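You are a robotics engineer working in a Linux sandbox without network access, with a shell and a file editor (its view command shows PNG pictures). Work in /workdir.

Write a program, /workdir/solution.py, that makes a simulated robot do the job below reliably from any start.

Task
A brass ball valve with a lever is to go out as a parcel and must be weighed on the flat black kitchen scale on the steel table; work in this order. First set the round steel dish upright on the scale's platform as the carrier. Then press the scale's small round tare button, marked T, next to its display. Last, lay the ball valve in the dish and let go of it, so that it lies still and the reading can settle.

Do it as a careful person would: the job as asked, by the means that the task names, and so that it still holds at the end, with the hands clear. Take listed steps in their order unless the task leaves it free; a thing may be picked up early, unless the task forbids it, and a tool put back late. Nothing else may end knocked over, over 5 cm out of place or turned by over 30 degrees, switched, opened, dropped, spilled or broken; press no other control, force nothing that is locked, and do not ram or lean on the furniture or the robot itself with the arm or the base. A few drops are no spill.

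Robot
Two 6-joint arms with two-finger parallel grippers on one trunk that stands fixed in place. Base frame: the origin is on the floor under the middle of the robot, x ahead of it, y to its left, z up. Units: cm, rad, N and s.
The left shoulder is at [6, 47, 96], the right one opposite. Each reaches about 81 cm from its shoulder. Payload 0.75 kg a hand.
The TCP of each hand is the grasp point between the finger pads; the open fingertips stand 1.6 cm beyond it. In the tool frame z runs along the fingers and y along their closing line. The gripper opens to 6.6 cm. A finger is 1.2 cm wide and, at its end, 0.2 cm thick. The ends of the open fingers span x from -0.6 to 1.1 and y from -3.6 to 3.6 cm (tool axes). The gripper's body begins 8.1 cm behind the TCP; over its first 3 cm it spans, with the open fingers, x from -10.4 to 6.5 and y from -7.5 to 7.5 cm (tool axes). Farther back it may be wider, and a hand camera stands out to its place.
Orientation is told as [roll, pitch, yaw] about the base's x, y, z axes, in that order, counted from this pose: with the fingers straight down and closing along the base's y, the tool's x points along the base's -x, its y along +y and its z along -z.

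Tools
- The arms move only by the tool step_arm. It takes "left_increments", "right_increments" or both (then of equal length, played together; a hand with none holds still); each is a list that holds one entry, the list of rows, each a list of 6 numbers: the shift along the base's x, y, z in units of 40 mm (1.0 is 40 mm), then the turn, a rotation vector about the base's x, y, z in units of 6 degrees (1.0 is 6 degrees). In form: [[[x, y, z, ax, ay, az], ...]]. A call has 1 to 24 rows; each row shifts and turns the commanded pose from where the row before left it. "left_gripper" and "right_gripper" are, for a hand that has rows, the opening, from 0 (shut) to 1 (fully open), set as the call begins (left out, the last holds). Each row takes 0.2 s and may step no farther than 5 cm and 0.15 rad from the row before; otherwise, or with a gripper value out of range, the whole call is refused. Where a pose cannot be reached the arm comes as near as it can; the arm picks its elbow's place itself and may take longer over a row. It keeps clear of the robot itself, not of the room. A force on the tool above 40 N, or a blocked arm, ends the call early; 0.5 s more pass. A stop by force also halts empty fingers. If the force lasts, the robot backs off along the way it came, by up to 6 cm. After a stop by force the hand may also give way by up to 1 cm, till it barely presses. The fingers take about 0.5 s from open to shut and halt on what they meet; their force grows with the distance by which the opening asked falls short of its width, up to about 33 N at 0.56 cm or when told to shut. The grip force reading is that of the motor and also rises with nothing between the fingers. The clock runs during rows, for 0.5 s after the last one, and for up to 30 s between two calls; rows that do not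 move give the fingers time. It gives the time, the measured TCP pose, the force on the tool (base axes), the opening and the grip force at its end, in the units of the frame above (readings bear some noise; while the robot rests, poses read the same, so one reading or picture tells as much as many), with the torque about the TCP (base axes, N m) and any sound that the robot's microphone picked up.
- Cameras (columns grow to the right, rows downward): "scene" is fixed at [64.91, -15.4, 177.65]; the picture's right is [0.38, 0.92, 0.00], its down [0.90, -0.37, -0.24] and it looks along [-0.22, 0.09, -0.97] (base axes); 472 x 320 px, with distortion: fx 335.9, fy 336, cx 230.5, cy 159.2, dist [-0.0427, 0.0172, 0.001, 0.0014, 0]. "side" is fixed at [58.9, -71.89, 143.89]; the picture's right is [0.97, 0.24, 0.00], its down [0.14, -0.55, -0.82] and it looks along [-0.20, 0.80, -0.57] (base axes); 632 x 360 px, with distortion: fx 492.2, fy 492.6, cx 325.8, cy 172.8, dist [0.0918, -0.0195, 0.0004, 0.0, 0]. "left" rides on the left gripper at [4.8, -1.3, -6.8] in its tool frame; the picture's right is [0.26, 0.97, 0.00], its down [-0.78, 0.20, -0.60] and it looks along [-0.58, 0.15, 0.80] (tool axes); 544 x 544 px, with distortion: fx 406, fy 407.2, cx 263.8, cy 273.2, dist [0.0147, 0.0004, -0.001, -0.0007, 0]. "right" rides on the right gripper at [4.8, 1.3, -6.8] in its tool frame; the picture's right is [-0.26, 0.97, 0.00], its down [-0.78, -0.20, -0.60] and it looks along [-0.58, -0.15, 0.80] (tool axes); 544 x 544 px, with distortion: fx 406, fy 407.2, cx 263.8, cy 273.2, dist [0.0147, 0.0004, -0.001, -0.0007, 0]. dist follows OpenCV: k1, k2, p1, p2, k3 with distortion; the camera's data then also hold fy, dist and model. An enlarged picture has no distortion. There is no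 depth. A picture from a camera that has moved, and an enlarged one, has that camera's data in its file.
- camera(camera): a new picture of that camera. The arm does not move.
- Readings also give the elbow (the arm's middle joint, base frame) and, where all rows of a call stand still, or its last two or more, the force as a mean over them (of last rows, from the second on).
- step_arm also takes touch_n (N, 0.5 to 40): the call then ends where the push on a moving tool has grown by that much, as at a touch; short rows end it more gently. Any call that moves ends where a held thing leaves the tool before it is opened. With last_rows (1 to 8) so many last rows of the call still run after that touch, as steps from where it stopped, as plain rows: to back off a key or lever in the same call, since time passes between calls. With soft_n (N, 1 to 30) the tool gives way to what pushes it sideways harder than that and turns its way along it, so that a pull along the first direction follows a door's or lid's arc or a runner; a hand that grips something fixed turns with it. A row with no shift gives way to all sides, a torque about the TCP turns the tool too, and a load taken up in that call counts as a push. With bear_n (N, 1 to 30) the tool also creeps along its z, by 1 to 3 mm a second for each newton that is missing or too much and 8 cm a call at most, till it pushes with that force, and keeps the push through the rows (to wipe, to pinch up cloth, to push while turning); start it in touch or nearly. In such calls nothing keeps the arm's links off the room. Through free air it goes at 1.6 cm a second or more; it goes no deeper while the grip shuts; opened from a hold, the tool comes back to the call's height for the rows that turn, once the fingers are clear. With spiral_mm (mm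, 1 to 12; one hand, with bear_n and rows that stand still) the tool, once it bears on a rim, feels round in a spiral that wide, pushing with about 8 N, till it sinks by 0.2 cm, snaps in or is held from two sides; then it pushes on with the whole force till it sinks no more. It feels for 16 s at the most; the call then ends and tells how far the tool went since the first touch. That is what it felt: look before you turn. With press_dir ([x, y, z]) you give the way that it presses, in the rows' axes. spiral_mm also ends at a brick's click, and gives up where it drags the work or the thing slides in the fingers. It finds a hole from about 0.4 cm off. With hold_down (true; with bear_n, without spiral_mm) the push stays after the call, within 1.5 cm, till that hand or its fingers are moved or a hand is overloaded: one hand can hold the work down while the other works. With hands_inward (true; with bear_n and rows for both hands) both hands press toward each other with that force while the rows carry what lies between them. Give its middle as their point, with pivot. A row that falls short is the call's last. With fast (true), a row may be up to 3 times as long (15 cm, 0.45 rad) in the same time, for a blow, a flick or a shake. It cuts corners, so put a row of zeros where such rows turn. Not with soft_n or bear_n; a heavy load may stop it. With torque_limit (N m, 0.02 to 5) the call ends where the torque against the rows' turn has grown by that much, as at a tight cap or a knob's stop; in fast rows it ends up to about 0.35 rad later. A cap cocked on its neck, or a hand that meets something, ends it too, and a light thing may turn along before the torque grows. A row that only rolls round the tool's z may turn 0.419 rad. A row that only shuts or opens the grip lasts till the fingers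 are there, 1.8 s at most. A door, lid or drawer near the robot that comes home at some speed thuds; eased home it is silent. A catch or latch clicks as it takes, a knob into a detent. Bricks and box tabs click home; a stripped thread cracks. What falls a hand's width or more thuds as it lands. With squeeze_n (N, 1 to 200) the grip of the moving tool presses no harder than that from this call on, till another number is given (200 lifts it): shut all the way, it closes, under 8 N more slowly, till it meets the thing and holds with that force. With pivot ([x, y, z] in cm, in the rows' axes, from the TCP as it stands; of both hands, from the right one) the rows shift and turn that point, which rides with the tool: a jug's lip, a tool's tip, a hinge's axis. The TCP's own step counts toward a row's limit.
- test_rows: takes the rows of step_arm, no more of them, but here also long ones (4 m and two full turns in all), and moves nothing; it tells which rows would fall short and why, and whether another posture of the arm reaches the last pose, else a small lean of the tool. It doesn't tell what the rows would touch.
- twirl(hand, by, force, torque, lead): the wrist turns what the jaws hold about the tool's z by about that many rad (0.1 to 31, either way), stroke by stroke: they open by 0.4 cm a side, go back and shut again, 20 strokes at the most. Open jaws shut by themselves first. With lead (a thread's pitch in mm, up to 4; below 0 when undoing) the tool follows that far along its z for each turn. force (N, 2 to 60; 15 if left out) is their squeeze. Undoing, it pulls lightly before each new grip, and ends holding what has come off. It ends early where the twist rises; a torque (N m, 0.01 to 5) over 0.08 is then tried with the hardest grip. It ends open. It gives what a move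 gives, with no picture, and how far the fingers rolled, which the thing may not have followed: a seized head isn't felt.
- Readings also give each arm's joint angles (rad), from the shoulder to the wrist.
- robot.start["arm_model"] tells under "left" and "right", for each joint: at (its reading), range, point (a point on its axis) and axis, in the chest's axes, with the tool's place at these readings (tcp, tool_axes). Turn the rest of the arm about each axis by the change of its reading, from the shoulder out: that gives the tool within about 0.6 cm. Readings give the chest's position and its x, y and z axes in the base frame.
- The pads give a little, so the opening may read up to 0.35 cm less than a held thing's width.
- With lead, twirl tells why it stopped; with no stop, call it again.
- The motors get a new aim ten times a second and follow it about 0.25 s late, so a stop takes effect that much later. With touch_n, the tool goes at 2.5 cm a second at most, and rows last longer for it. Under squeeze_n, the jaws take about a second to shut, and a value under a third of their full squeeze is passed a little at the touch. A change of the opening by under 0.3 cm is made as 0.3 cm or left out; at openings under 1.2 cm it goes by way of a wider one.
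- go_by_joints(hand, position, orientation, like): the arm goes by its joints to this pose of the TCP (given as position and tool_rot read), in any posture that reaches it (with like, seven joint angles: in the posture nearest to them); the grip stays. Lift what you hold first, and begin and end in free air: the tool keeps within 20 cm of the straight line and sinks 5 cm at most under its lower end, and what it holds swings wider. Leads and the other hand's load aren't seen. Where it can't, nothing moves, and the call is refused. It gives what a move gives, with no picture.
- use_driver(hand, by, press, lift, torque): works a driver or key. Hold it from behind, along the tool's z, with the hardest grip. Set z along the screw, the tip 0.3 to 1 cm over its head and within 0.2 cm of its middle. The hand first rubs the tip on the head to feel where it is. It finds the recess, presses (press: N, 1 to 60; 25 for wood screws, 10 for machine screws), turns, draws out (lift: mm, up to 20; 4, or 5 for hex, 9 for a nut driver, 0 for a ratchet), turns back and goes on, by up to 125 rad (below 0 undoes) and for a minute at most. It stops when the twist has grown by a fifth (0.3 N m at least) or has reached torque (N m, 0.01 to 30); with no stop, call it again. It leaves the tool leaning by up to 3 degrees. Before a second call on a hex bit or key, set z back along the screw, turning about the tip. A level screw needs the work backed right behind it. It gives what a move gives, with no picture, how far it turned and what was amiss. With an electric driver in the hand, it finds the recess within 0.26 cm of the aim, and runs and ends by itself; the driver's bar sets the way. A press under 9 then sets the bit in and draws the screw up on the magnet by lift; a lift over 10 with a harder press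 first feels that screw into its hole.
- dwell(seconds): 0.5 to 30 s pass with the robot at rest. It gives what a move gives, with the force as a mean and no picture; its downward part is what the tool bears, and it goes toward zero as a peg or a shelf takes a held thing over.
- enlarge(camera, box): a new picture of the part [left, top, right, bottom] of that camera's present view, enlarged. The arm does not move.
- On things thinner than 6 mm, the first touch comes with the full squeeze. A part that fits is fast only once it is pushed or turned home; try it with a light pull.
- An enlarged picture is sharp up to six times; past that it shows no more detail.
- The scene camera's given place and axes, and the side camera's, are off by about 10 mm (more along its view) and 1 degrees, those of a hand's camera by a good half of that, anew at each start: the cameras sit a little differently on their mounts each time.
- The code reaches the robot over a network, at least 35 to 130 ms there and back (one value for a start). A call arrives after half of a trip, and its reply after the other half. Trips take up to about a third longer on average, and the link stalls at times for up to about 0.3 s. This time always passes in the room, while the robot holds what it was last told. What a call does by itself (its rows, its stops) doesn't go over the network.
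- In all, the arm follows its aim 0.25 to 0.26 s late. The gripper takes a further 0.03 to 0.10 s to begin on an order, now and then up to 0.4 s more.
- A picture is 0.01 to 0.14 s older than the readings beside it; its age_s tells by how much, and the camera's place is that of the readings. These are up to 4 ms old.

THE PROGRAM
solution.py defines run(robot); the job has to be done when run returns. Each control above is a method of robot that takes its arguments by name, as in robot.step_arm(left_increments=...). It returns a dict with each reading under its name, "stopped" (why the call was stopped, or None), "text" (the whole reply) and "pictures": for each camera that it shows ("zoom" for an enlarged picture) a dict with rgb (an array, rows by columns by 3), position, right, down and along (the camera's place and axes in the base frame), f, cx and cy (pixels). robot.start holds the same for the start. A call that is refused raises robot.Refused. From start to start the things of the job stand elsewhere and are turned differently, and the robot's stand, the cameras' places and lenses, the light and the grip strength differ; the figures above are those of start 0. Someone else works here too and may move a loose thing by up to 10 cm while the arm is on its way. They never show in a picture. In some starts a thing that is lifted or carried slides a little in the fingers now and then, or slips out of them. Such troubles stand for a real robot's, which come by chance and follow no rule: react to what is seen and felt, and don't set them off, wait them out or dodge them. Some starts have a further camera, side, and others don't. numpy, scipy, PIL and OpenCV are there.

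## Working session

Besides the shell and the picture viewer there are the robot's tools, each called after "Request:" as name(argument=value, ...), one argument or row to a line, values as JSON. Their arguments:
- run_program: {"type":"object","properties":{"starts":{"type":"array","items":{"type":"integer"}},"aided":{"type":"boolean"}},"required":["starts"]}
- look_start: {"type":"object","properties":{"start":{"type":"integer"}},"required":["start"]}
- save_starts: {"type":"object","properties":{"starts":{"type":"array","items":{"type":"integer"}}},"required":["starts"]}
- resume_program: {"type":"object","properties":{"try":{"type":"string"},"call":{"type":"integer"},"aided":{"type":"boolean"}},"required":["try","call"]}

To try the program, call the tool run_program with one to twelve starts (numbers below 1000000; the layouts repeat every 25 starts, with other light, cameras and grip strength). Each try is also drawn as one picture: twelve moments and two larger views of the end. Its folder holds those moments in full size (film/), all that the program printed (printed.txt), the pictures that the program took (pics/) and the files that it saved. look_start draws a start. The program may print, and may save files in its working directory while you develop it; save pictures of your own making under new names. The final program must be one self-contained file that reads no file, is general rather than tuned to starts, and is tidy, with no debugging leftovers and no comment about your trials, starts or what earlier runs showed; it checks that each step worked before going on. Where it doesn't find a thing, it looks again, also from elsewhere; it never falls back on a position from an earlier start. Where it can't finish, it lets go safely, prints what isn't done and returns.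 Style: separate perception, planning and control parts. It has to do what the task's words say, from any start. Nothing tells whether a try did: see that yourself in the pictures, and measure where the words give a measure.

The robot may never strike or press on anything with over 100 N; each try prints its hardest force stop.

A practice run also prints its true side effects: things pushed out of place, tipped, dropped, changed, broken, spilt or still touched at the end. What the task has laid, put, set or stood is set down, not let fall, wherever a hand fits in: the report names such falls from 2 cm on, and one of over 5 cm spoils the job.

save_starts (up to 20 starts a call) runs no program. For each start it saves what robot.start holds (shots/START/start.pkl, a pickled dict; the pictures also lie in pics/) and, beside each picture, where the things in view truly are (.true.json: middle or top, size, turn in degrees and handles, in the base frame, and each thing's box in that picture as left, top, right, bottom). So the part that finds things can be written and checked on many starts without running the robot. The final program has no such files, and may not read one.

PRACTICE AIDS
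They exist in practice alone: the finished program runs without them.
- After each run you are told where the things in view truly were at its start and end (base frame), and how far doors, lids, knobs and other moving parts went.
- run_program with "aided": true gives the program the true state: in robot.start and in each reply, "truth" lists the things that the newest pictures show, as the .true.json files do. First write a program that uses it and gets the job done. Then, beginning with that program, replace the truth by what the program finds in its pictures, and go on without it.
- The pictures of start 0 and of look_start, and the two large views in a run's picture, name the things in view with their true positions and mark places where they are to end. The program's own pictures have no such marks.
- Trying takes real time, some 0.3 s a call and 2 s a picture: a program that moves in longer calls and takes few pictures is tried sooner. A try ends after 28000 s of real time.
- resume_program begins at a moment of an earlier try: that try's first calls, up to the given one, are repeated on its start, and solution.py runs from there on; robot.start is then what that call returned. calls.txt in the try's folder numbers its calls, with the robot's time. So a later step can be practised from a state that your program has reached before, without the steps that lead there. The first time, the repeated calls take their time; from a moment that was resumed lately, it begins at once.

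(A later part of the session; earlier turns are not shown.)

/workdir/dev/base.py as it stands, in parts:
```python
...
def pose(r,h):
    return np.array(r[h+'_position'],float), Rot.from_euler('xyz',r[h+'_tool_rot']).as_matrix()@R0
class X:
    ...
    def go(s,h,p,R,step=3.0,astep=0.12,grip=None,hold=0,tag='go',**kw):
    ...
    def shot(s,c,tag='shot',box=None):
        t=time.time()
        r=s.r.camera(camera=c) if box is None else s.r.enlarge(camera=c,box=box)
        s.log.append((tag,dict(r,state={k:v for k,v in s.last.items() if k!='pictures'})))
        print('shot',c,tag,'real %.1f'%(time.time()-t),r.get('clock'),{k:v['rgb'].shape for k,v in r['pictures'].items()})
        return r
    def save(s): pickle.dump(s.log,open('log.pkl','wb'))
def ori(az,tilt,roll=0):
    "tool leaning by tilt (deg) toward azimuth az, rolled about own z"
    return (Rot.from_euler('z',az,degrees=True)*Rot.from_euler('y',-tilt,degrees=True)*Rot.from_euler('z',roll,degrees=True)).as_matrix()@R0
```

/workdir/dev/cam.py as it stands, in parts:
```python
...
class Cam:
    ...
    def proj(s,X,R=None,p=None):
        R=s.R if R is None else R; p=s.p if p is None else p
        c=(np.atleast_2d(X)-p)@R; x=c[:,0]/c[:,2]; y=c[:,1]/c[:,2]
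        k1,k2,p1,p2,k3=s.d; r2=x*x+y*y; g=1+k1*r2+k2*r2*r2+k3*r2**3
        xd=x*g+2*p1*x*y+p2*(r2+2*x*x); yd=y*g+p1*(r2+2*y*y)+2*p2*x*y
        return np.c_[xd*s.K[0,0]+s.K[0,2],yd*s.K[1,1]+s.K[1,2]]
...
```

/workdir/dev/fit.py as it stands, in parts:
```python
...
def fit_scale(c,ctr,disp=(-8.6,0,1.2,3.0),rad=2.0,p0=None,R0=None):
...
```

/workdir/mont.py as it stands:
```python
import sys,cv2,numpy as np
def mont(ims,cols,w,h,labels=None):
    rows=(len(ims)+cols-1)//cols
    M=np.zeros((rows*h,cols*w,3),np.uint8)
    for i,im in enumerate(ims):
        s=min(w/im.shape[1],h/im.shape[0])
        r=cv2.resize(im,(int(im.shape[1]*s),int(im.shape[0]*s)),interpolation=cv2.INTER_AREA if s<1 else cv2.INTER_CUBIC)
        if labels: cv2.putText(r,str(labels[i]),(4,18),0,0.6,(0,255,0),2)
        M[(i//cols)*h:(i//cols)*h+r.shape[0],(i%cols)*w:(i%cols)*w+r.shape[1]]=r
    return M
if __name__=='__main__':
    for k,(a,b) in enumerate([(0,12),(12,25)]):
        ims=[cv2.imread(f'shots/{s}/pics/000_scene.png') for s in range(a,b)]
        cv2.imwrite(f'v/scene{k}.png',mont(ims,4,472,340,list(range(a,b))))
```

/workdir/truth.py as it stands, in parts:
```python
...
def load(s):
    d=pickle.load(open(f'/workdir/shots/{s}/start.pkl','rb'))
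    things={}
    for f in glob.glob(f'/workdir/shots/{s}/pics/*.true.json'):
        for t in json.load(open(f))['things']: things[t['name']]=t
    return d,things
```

View /workdir/v/a.png

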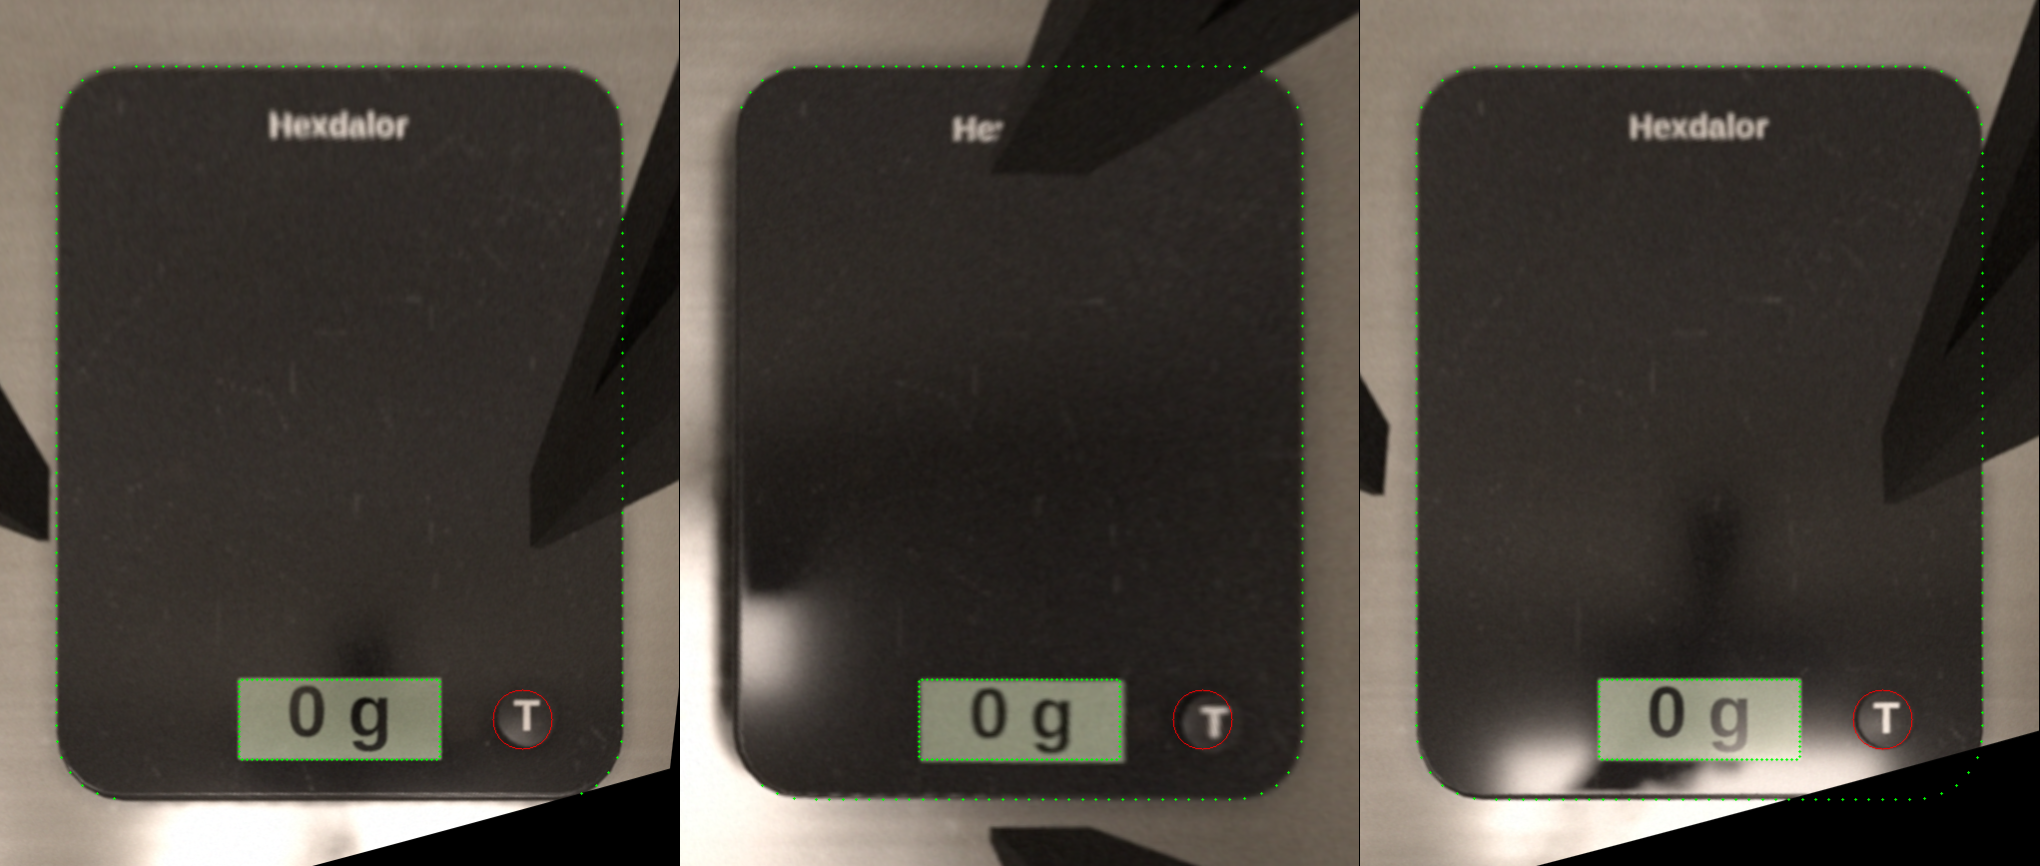

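```bash
cd /workdir; cat > dev/a2.py <<'E'
import sys; sys.path.insert(0,'dev')
from fit import *; from base import pose
sys.path.insert(0,'.'); from mont import mont; from truth import load
np.set_printoptions(precision=2,suppress=True,linewidth=200)
ims=[]
for s in range(40):
    d,th=load(s)
    c=Cam(d['pictures']['left']); t,T=pose(d,'left')
    try: (R,p),res,P,N,k=fit_scale(c,th['kitchen scale']['centre'][:2])
    except Exception as e: print(s,'x'); continue
    E=R@c.R.T; tcp=p+E@(t-c.p)
    w=Rot.from_matrix(E).as_rotvec(degrees=True)
    print(s,'rot',w,'dcam',p-c.p,'dtcp',tcp-t,'rms %.2f'%np.nanmedian(abs(res)),np.sum(abs(res)<1),'mount',T.T@(c.p-t))
for s in range(12):
    d,th=load(s)
    c=Cam(d['pictures']['left']); t,T=pose(d,'left')
    o=c.rgb[...,::-1].copy()
    o=(255*(o/255.)**0.5).astype(np.uint8)
    for y in(-3.3,3.3):
        for x in(-.6,.6,1.1):
            cv2.circle(o,tuple(c.proj(t+T@[x,y,1.6])[0].astype(int)),2,(0,255,0),-1)
    ims.append(o[130:360])
cv2.imwrite('v/a.png',mont(ims,3,544,230))
E
python3 dev/a2.py
```

```text
0 rot [0.69 0.65 0.44] dcam [-0.58  0.37  0.03] dtcp [-0.67  0.48 -0.01] rms 0.16 239 mount [ 4.8  -1.27 -6.65]
1 rot [ 1.51  0.02 -0.3 ] dcam [-0.34 -0.08 -0.08] dtcp [-0.34  0.07 -0.05] rms 0.13 250 mount [ 4.71 -1.23 -6.64]
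2 rot [ 0.19 -0.36 -0.62] dcam [ 0.69 -0.36 -0.93] dtcp [ 0.74 -0.39 -0.9 ] rms 0.26 214 mount [ 4.78 -1.21 -6.63]
3 rot [ 0.18 -0.75 -4.75] dcam [0.02 0.18 0.97] dtcp [ 0.2  -0.21  1.04] rms 0.13 249 mount [ 4.85 -1.32 -6.63]
4 rot [-4.52  1.34  1.64] dcam [-0.67 -0.24  0.73] dtcp [-0.87 -0.65  0.53] rms 0.13 196 mount [ 4.76 -1.32 -6.68]
5 rot [ 0.54 -1.8  -2.25] dcam [ 0.01 -0.96  0.3 ] dtcp [ 0.27 -1.09  0.47] rms 0.15 241 mount [ 4.83 -1.25 -6.68]
6 rot [ 5.3  -2.2  -3.97] dcam [ 0.94  0.75 -1.11] dtcp [ 1.29  1.01 -0.78] rms 0.17 247 mount [ 4.8  -1.28 -6.69]
7 rot [ 1.66 -1.48 -2.17] dcam [-0.03  0.33  0.37] dtcp [0.19 0.34 0.54] rms 0.21 233 mount [ 4.81 -1.23 -6.6 ]
8 rot [ 2.39 -2.62  2.04] dcam [ 0.03 -0.29 -0.24] dtcp [0.28 0.16 0.04] rms 0.13 248 mount [ 4.73 -1.24 -6.67]
9 rot [-0.46 -2.69  0.7 ] dcam [ 0.11 -0.5  -0.82] dtcp [ 0.4  -0.49 -0.61] rms 0.17 249 mount [ 4.76 -1.21 -6.7 ]
10 rot [ 2.99 -4.07  0.86] dcam [-0.71 -0.42  0.03] dtcp [-0.27 -0.01  0.46] rms 0.17 226 mount [ 4.74 -1.28 -6.69]
11 rot [1.39 0.73 1.46] dcam [-0.15  0.24 -0.05] dtcp [-0.27  0.52 -0.07] rms 0.12 248 mount [ 4.71 -1.34 -6.65]
12 rot [ 2.28  1.6  -6.37] dcam [0.53 0.92 0.73] dtcp [0.47 0.67 0.65] rms 0.16 243 mount [ 4.72 -1.24 -6.69]
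13 rot [0.25 2.09 0.71] dcam [0.24 0.26 0.73] dtcp [-0.03  0.35  0.57] rms 0.14 244 mount [ 4.76 -1.23 -6.67]
14 rot [ 1.3  -0.22  1.19] dcam [ 0.08 -0.36 -0.39] dtcp [ 0.08 -0.11 -0.34] rms 0.14 240 mount [ 4.79 -1.27 -6.7 ]
15 rot [-2.83  2.12 -2.33] dcam [ 0.83  0.78 -0.73] dtcp [ 0.62  0.25 -0.95] rms 0.15 241 mount [ 4.74 -1.23 -6.69]
16 rot [ 0.82 -3.   -2.02] dcam [-1.33  0.11 -0.25] dtcp [-0.94  0.03  0.03] rms 0.19 251 mount [ 4.73 -1.3  -6.64]
17 rot [-1.05  1.4   1.21] dcam [ 0.32 -0.86  0.53] dtcp [ 0.12 -0.88  0.39] rms 0.11 204 mount [ 4.75 -1.29 -6.7 ]
18 rot [-1.25  2.15  2.73] dcam [ 0.93  0.93 -0.53] dtcp [ 0.61  1.   -0.74] rms 0.17 169 mount [ 4.81 -1.24 -6.68]
19 rot [-0.2   0.61 -0.84] dcam [-0.14  0.08 -0.8 ] dtcp [-0.19 -0.01 -0.85] rms 0.25 199 mount [ 4.7  -1.29 -6.64]
20 rot [ 1.58 -0.15  0.78] dcam [ 0.28 -0.27  0.18] dtcp [ 0.27 -0.02  0.23] rms 0.22 230 mount [ 4.75 -1.29 -6.67]
21 rot [ 1.2  -1.03  2.14] dcam [0.16 0.61 0.2 ] dtcp [0.22 0.93 0.32] rms 0.28 205 mount [ 4.82 -1.29 -6.71]
22 rot [1.45 1.37 0.15] dcam [-0.12  0.17 -0.08] dtcp [-0.29  0.35 -0.15] rms 0.21 225 mount [ 4.7  -1.24 -6.65]
23 rot [-0.4  -2.09  1.72] dcam [-0.96 -0.42  0.09] dtcp [-0.76 -0.32  0.26] rms 0.15 187 mount [ 4.73 -1.22 -6.68]
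24 rot [-1.08 -0.56  2.71] dcam [-0.63 -0.73  0.03] dtcp [-0.63 -0.63  0.05] rms 0.23 218 mount [ 4.8  -1.27 -6.71]
25 rot [1.63 0.92 0.67] dcam [ 0.14 -0.09  0.67] dtcp [0.02 0.16 0.63] rms 0.14 233 mount [ 4.76 -1.22 -6.66]
26 rot [ 1.78  0.67 -0.19] dcam [ 0.42 -0.05 -0.18] dtcp [ 0.34  0.15 -0.2 ] rms 0.14 243 mount [ 4.77 -1.2  -6.66]
27 rot [ 0.54 -0.51 -0.63] dcam [ 0.19 -0.16  0.58] dtcp [ 0.27 -0.15  0.64] rms 0.18 244 mount [ 4.79 -1.26 -6.69]
28 rot [-0.19 -0.33 -4.46] dcam [-0.09  0.44  0.61] dtcp [0.04 0.04 0.64] rms 0.16 248 mount [ 4.78 -1.33 -6.62]
29 rot [-5.21  1.3   0.73] dcam [-0.45  0.    0.91] dtcp [-0.62 -0.56  0.71] rms 0.15 177 mount [ 4.7  -1.28 -6.68]
30 rot [ 0.68 -2.43 -2.31] dcam [-0.58 -0.44  0.15] dtcp [-0.24 -0.56  0.37] rms 0.14 249 mount [ 4.79 -1.33 -6.68]
31 rot [ 5.07 -0.86 -4.28] dcam [ 0.52  0.91 -0.19] dtcp [0.73 1.13 0.02] rms 0.22 233 mount [ 4.71 -1.33 -6.63]
32 rot [ 1.94 -1.52 -3.33] dcam [-0.29  0.12  0.05] dtcp [-0.05  0.06  0.22] rms 0.17 248 mount [ 4.82 -1.2  -6.66]
33 rot [ 2.01 -2.59  0.98] dcam [ 0.24 -0.33  0.5 ] dtcp [ 0.51 -0.02  0.77] rms 0.13 233 mount [ 4.73 -1.25 -6.68]
34 rot [-0.07 -3.02  0.28] dcam [-0.91 -1.33 -0.23] dtcp [-0.57 -1.31  0.02] rms 0.20 246 mount [ 4.7  -1.26 -6.65]
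35 rot [ 3.19 -3.59  0.6 ] dcam [0.01 0.04 0.09] dtcp [0.4  0.45 0.48] rms 0.24 233 mount [ 4.75 -1.23 -6.69]
36 rot [1.   1.63 0.93] dcam [0.4  0.19 0.01] dtcp [ 0.19  0.39 -0.1 ] rms 0.22 243 mount [ 4.78 -1.23 -6.68]
37 rot [ 2.26  1.35 -6.8 ] dcam [0.55 1.07 1.52] dtcp [0.55 0.77 1.45] rms 0.16 248 mount [ 4.81 -1.35 -6.62]
38 rot [-0.08  2.54  0.14] dcam [-0.2   0.68  0.79] dtcp [-0.5   0.68  0.58] rms 0.17 248 mount [ 4.79 -1.24 -6.66]
39 rot [ 0.78 -0.12  1.13] dcam [ 0.04 -0.33 -0.35] dtcp [ 0.03 -0.15 -0.32] rms 0.23 202 mount [ 4.8  -1.25 -6.68]
```

View /workdir/v/a.png

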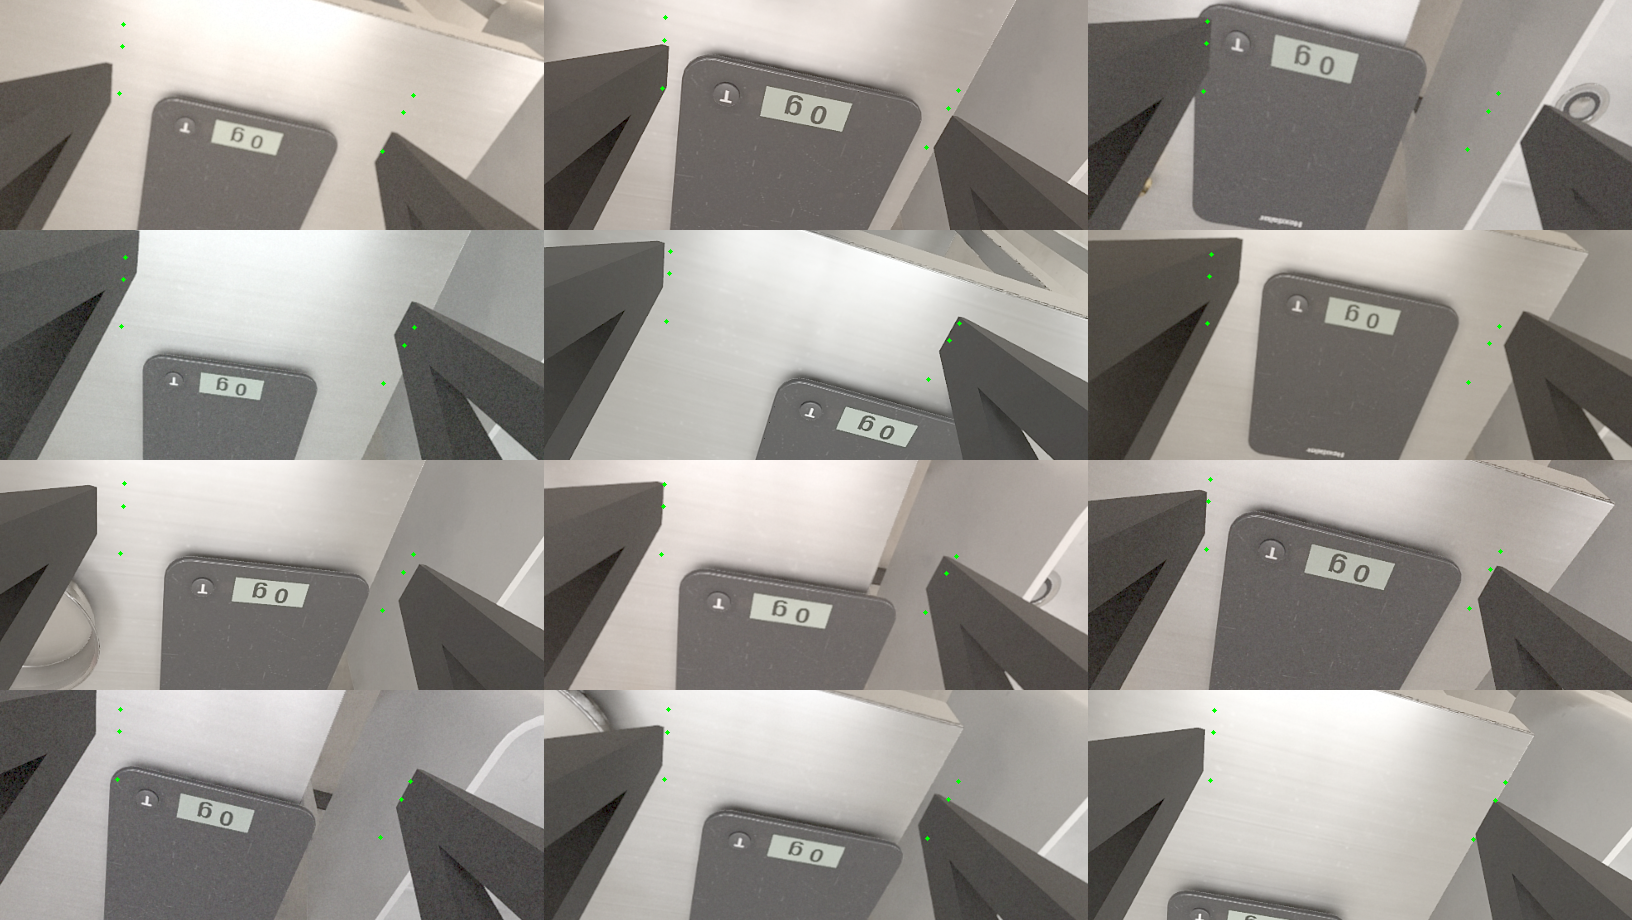

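```bash
cd /workdir
cat > dev/e2.py <<'E'
def run(robot):
    x=X(robot)
    def go2(h,p,o,**k):
        x.go(h,p,ori(*o),hold=2,**k); x.go(h,p,ori(*o),hold=1)
    try:
        go2('left',[32,30,112],(0,0))
        go2('right',[45,-25,100],(0,0))
        for g in (1,.8,.6,.4,.2,0,1):
            x.go('right',[45,-25,100],ori(0,0),grip=g,hold=5); x.shot('right','finger')
        # valve at 53.2,-12.4 yaw 29
        V=np.array([53.2,-12.4,86.7])
        def look(az,tilt,dist,off=18):
            R=ori(az,tilt); a=np.radians(off)
            camp=V-dist*(R@[-np.sin(a),0,np.cos(a)])
            return camp-R@[4.8,1.3,-6.8]
        for az,tilt,dist in [(29,-8,19),(29,0,17),(29,20,16),(29,40,16),(60,20,16),(90,10,17),(119,0,17),(119,25,17),(-20,20,16),(-61,15,17),(-61,35,18)]:
            p=look(az,tilt,dist); print('want',p)
            go2('right',p,(az,tilt)); x.shot('right','valve')
        go2('right',[45,-25,104],(0,0))
        c=x.shot('side','side'); 
        def zoom(name,P,half):
            c=x.shot(name,name)['pictures'][name]
            q=np.array(P)-c['position']; z=q@c['along']; u=c['cx']+c['f']*(q@c['right'])/z; v=c['cy']+c['f']*(q@c['down'])/z
            h=half*c['f']/z; H,W=c['rgb'].shape[:2]
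            b=[int(max(0,u-h*W/H)),int(max(0,v-h)),int(min(W,u+h*W/H)),int(min(H,v+h))]
            x.shot(name,'z'+name,b)
        zoom('side',V,6); zoom('scene',V,7); zoom('side',[44.1,.9,87],10); zoom('scene',[44.1,.9,87],10)
        for o,g in [((0,0),1),((90,0),1),((90,0),0),((0,0),0),((0,60),1)]:
            go2('right',[45,-15,98],o,grip=g); zoom('side',[45,-15,105] if o[1]==0 else [38,-15,102],14)
        go2('right',[35,-30,110],(0,0))
        S=np.array([55,21.7,86.8])
        for az,tilt,dist in [(0,0,25),(0,0,18),(-30,0,25),(-30,15,25),(-30,30,22),(-30,45,22),(-60,15,25),(-90,5,25),(-120,15,25),(20,20,24),(50,10,25),(0,0,25)]:
            R=ori(az,tilt); a=np.radians(25); p=S-dist*(R@[-np.sin(a),0,np.cos(a)])-R@[4.8,-1.3,-6.8]
            p[2]=max(p[2],93)
            go2('left',p,(az,tilt)); x.shot('left','scale')
    finally: x.save()
E
cat dev/base.py dev/e2.py > solution.py
```

```text
(no output)
```

Request:
run_program(
  starts=[10],
  aided=true,
)

```text
start 10: the program ran to its end; ended at 118 s after 120 calls; force stops 0; side effects: none; picture: runs/004_start10/film.png
truly, at the start (base frame, cm): steel parts dish middle [44.1, 0.9, 87.1], turned -97.0 degrees; kitchen scale pan top [58.8, 21.7, 86.8], turned -90.0 degrees; kitchen scale tare button middle [48.4, 16.2, 86.9], slid to -0.0 (shut 0.0, open 0.2); ball valve middle [53.2, -12.4, 87.2], turned 29.0 degrees; ball valve lever middle [54.5, -11.7, 89.8], turned to 0.0 degrees (shut 90.0, open 0.0); kitchen scale middle [57.0, 21.7, 85.9], turned -90.0 degrees
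truly, at the end (base frame, cm): steel parts dish middle [44.1, 0.9, 87.1], turned -97.0 degrees; kitchen scale pan top [58.8, 21.7, 86.8], turned -90.0 degrees; kitchen scale tare button middle [48.4, 16.2, 86.9], slid to -0.0 (shut 0.0, open 0.2); ball valve middle [53.2, -12.4, 87.2], turned 29.0 degrees; kitchen scale middle [57.0, 21.7, 85.9], turned -90.0 degrees; ball valve lever middle [54.5, -11.7, 89.8], turned to 0.0 degrees (shut 90.0, open 0.0); stirring rod middle [55.0, -41.5, 85.3], turned 4.0 degrees; safety goggles middle [49.0, -53.0, 88.7], turned -70.0 degrees; lab beaker middle [64.8, -55.0, 89.7], turned 0.0 degrees
truly, parts that move: kitchen scale tare button slides from 0 (shut) to 2 (open) mm: -0 at the start, -0 to -0 on the way, -0 at the end; ball valve lever turns from 90 (shut) to 0 (open) degrees: 0 at the start, 0 to 0 on the way, 0 at the end
 left t 88.8 real 1.1 err [0.15 0.   0.06] [-0.3  0.3 -0. ] F [1.5, 0.3, -6.9] w 6.6 0.0 None []
shot left scale real 0.7 None {'left': (544, 544, 3)}
go left t 90.5 real 1.1 err [-0.14  0.01  0.83] [-0.1 -1.2 -0.1] F [16.1, -8.3, 3.4] w 6.6 0.0 None []
go left t 91.5 real 0.6 err [-0.1   0.12  0.81] [-0.5 -0.9  0. ] F [0.2, -1.3, -1.1] w 6.6 0.1 None []
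shot left scale real 0.8 None {'left': (544, 544, 3)}
go left t 93.2 real 1.3 err [-0.03 -0.2  -0.72] [ 0.4  0.8 -0.2] F [11.4, -6.7, -2.2] w 6.6 0.0 None []
go left t 94.1 real 1.0 err [0.07 0.01 0.02] [-0.1  0.1  0.2] F [11.9, -6.1, -3.3] w 6.6 0.2 None []
shot left scale real 0.8 None {'left': (544, 544, 3)}
go left t 95.9 real 1.0 err [-0.14  0.05  0.26] [-0.3  0.1 -0.2] F [12.9, -6.0, -2.4] w 6.6 0.1 None []
go left t 96.9 real 0.6 err [0.06 0.24 0.34] [-0.2 -0.9  0.4] F [7.7, -1.5, -1.4] w 6.6 0.0 None []
shot left scale real 0.7 None {'left': (544, 544, 3)}
go left t 99.4 real 1.6 err [-0.26 -0.21  0.35] [-1.  -0.1 -0.2] F [-16.4, 3.4, -5.1] w 6.6 0.1 None []
go left t 100.3 real 1.1 err [ 0.08  0.04 -0.03] [ 0.  -0.1 -0.4] F [-17.0, 4.3, -4.9] w 6.6 0.0 None []
shot left scale real 0.8 None {'left': (544, 544, 3)}
go left t 102.5 real 1.5 err [ 0.27  0.14 -0.03] [-0.2  0.4  0.9] F [-26.5, 9.3, -10.7] w 6.6 0.2 None []
go left t 103.5 real 0.9 err [ 0.13 -0.15 -0.97] [ 0.3  0.9 -0.5] F [20.4, -6.1, 7.4] w 6.6 0.1 None []
shot left scale real 0.8 None {'left': (544, 544, 3)}
go left t 104.8 real 1.1 err [-2.92 -0.51  1.24] [ 5.5 -1.9 17.8] F [-10.8, 3.1, -1.7] w 6.6 0.0 None []
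go left t 105.6 real 0.7 err [-2.89 -0.51  1.24] [ 5.4 -2.1 17. ] F [-10.1, 2.1, -1.4] w 6.6 0.1 None []
shot left scale real 0.7 None {'left': (544, 544, 3)}
go left t 110.4 real 2.7 err [ 0.1   0.24 -0.52] [ 1.9  1.2 -0.1] F [-6.4, 8.3, -5.2] w 6.6 0.1 None []
go left t 111.3 real 0.7 err [ 0.23 -0.14 -0.73] [0.6 0.5 0.4] F [14.2, -10.7, 2.9] w 6.6 0.0 None []
shot left scale real 1.1 None {'left': (544, 544, 3)}
go left t 113.5 real 1.4 err [-0.24 -0.15  1.3 ] [ 0.1 -1.7 -0.1] F [-20.3, 17.7, -10.2] w 6.6 0.1 None []
go left t 114.5 real 0.8 err [-0.   -0.03  0.15] [-0.  -0.3  0.3] F [3.3, -4.6, 6.1] w 6.6 0.1 None []
shot left scale real 0.7 None {'left': (544, 544, 3)}
go left t 117.2 real 2.2 err [ 0.18 -0.16 -1.82] [0.6 2.6 0.2] F [10.9, -6.5, -2.4] w 6.6 0.2 None []
go left t 118.2 real 0.8 err [ 0.03  0.02 -0.08] [0.1 0.4 0.2] F [9.5, -4.9, -2.4] w 6.6 0.1 None []
shot left scale real 0.9 None {'left': (544, 544, 3)}
```

```bash
cd /workdir; python3 - <<'E'
from mont import *
import pickle
log=pickle.load(open('runs/004_start10/log.pkl','rb'))
g=lambda t:[list(r['pictures'].values())[0]['rgb'][...,::-1].copy() for tag,r in log if tag in t]
a=g(['valve']); cv2.imwrite('v/a.png',mont(a,4,480,480,range(len(a))))
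a=g(['zside','zscene']); a=[(255*(i/255.)**.6).astype(np.uint8) if k>3 else i for k,i in enumerate(a)]; cv2.imwrite('v/b.png',mont(a,3,632,400,range(len(a))))
E
```

```text
(no output)
```

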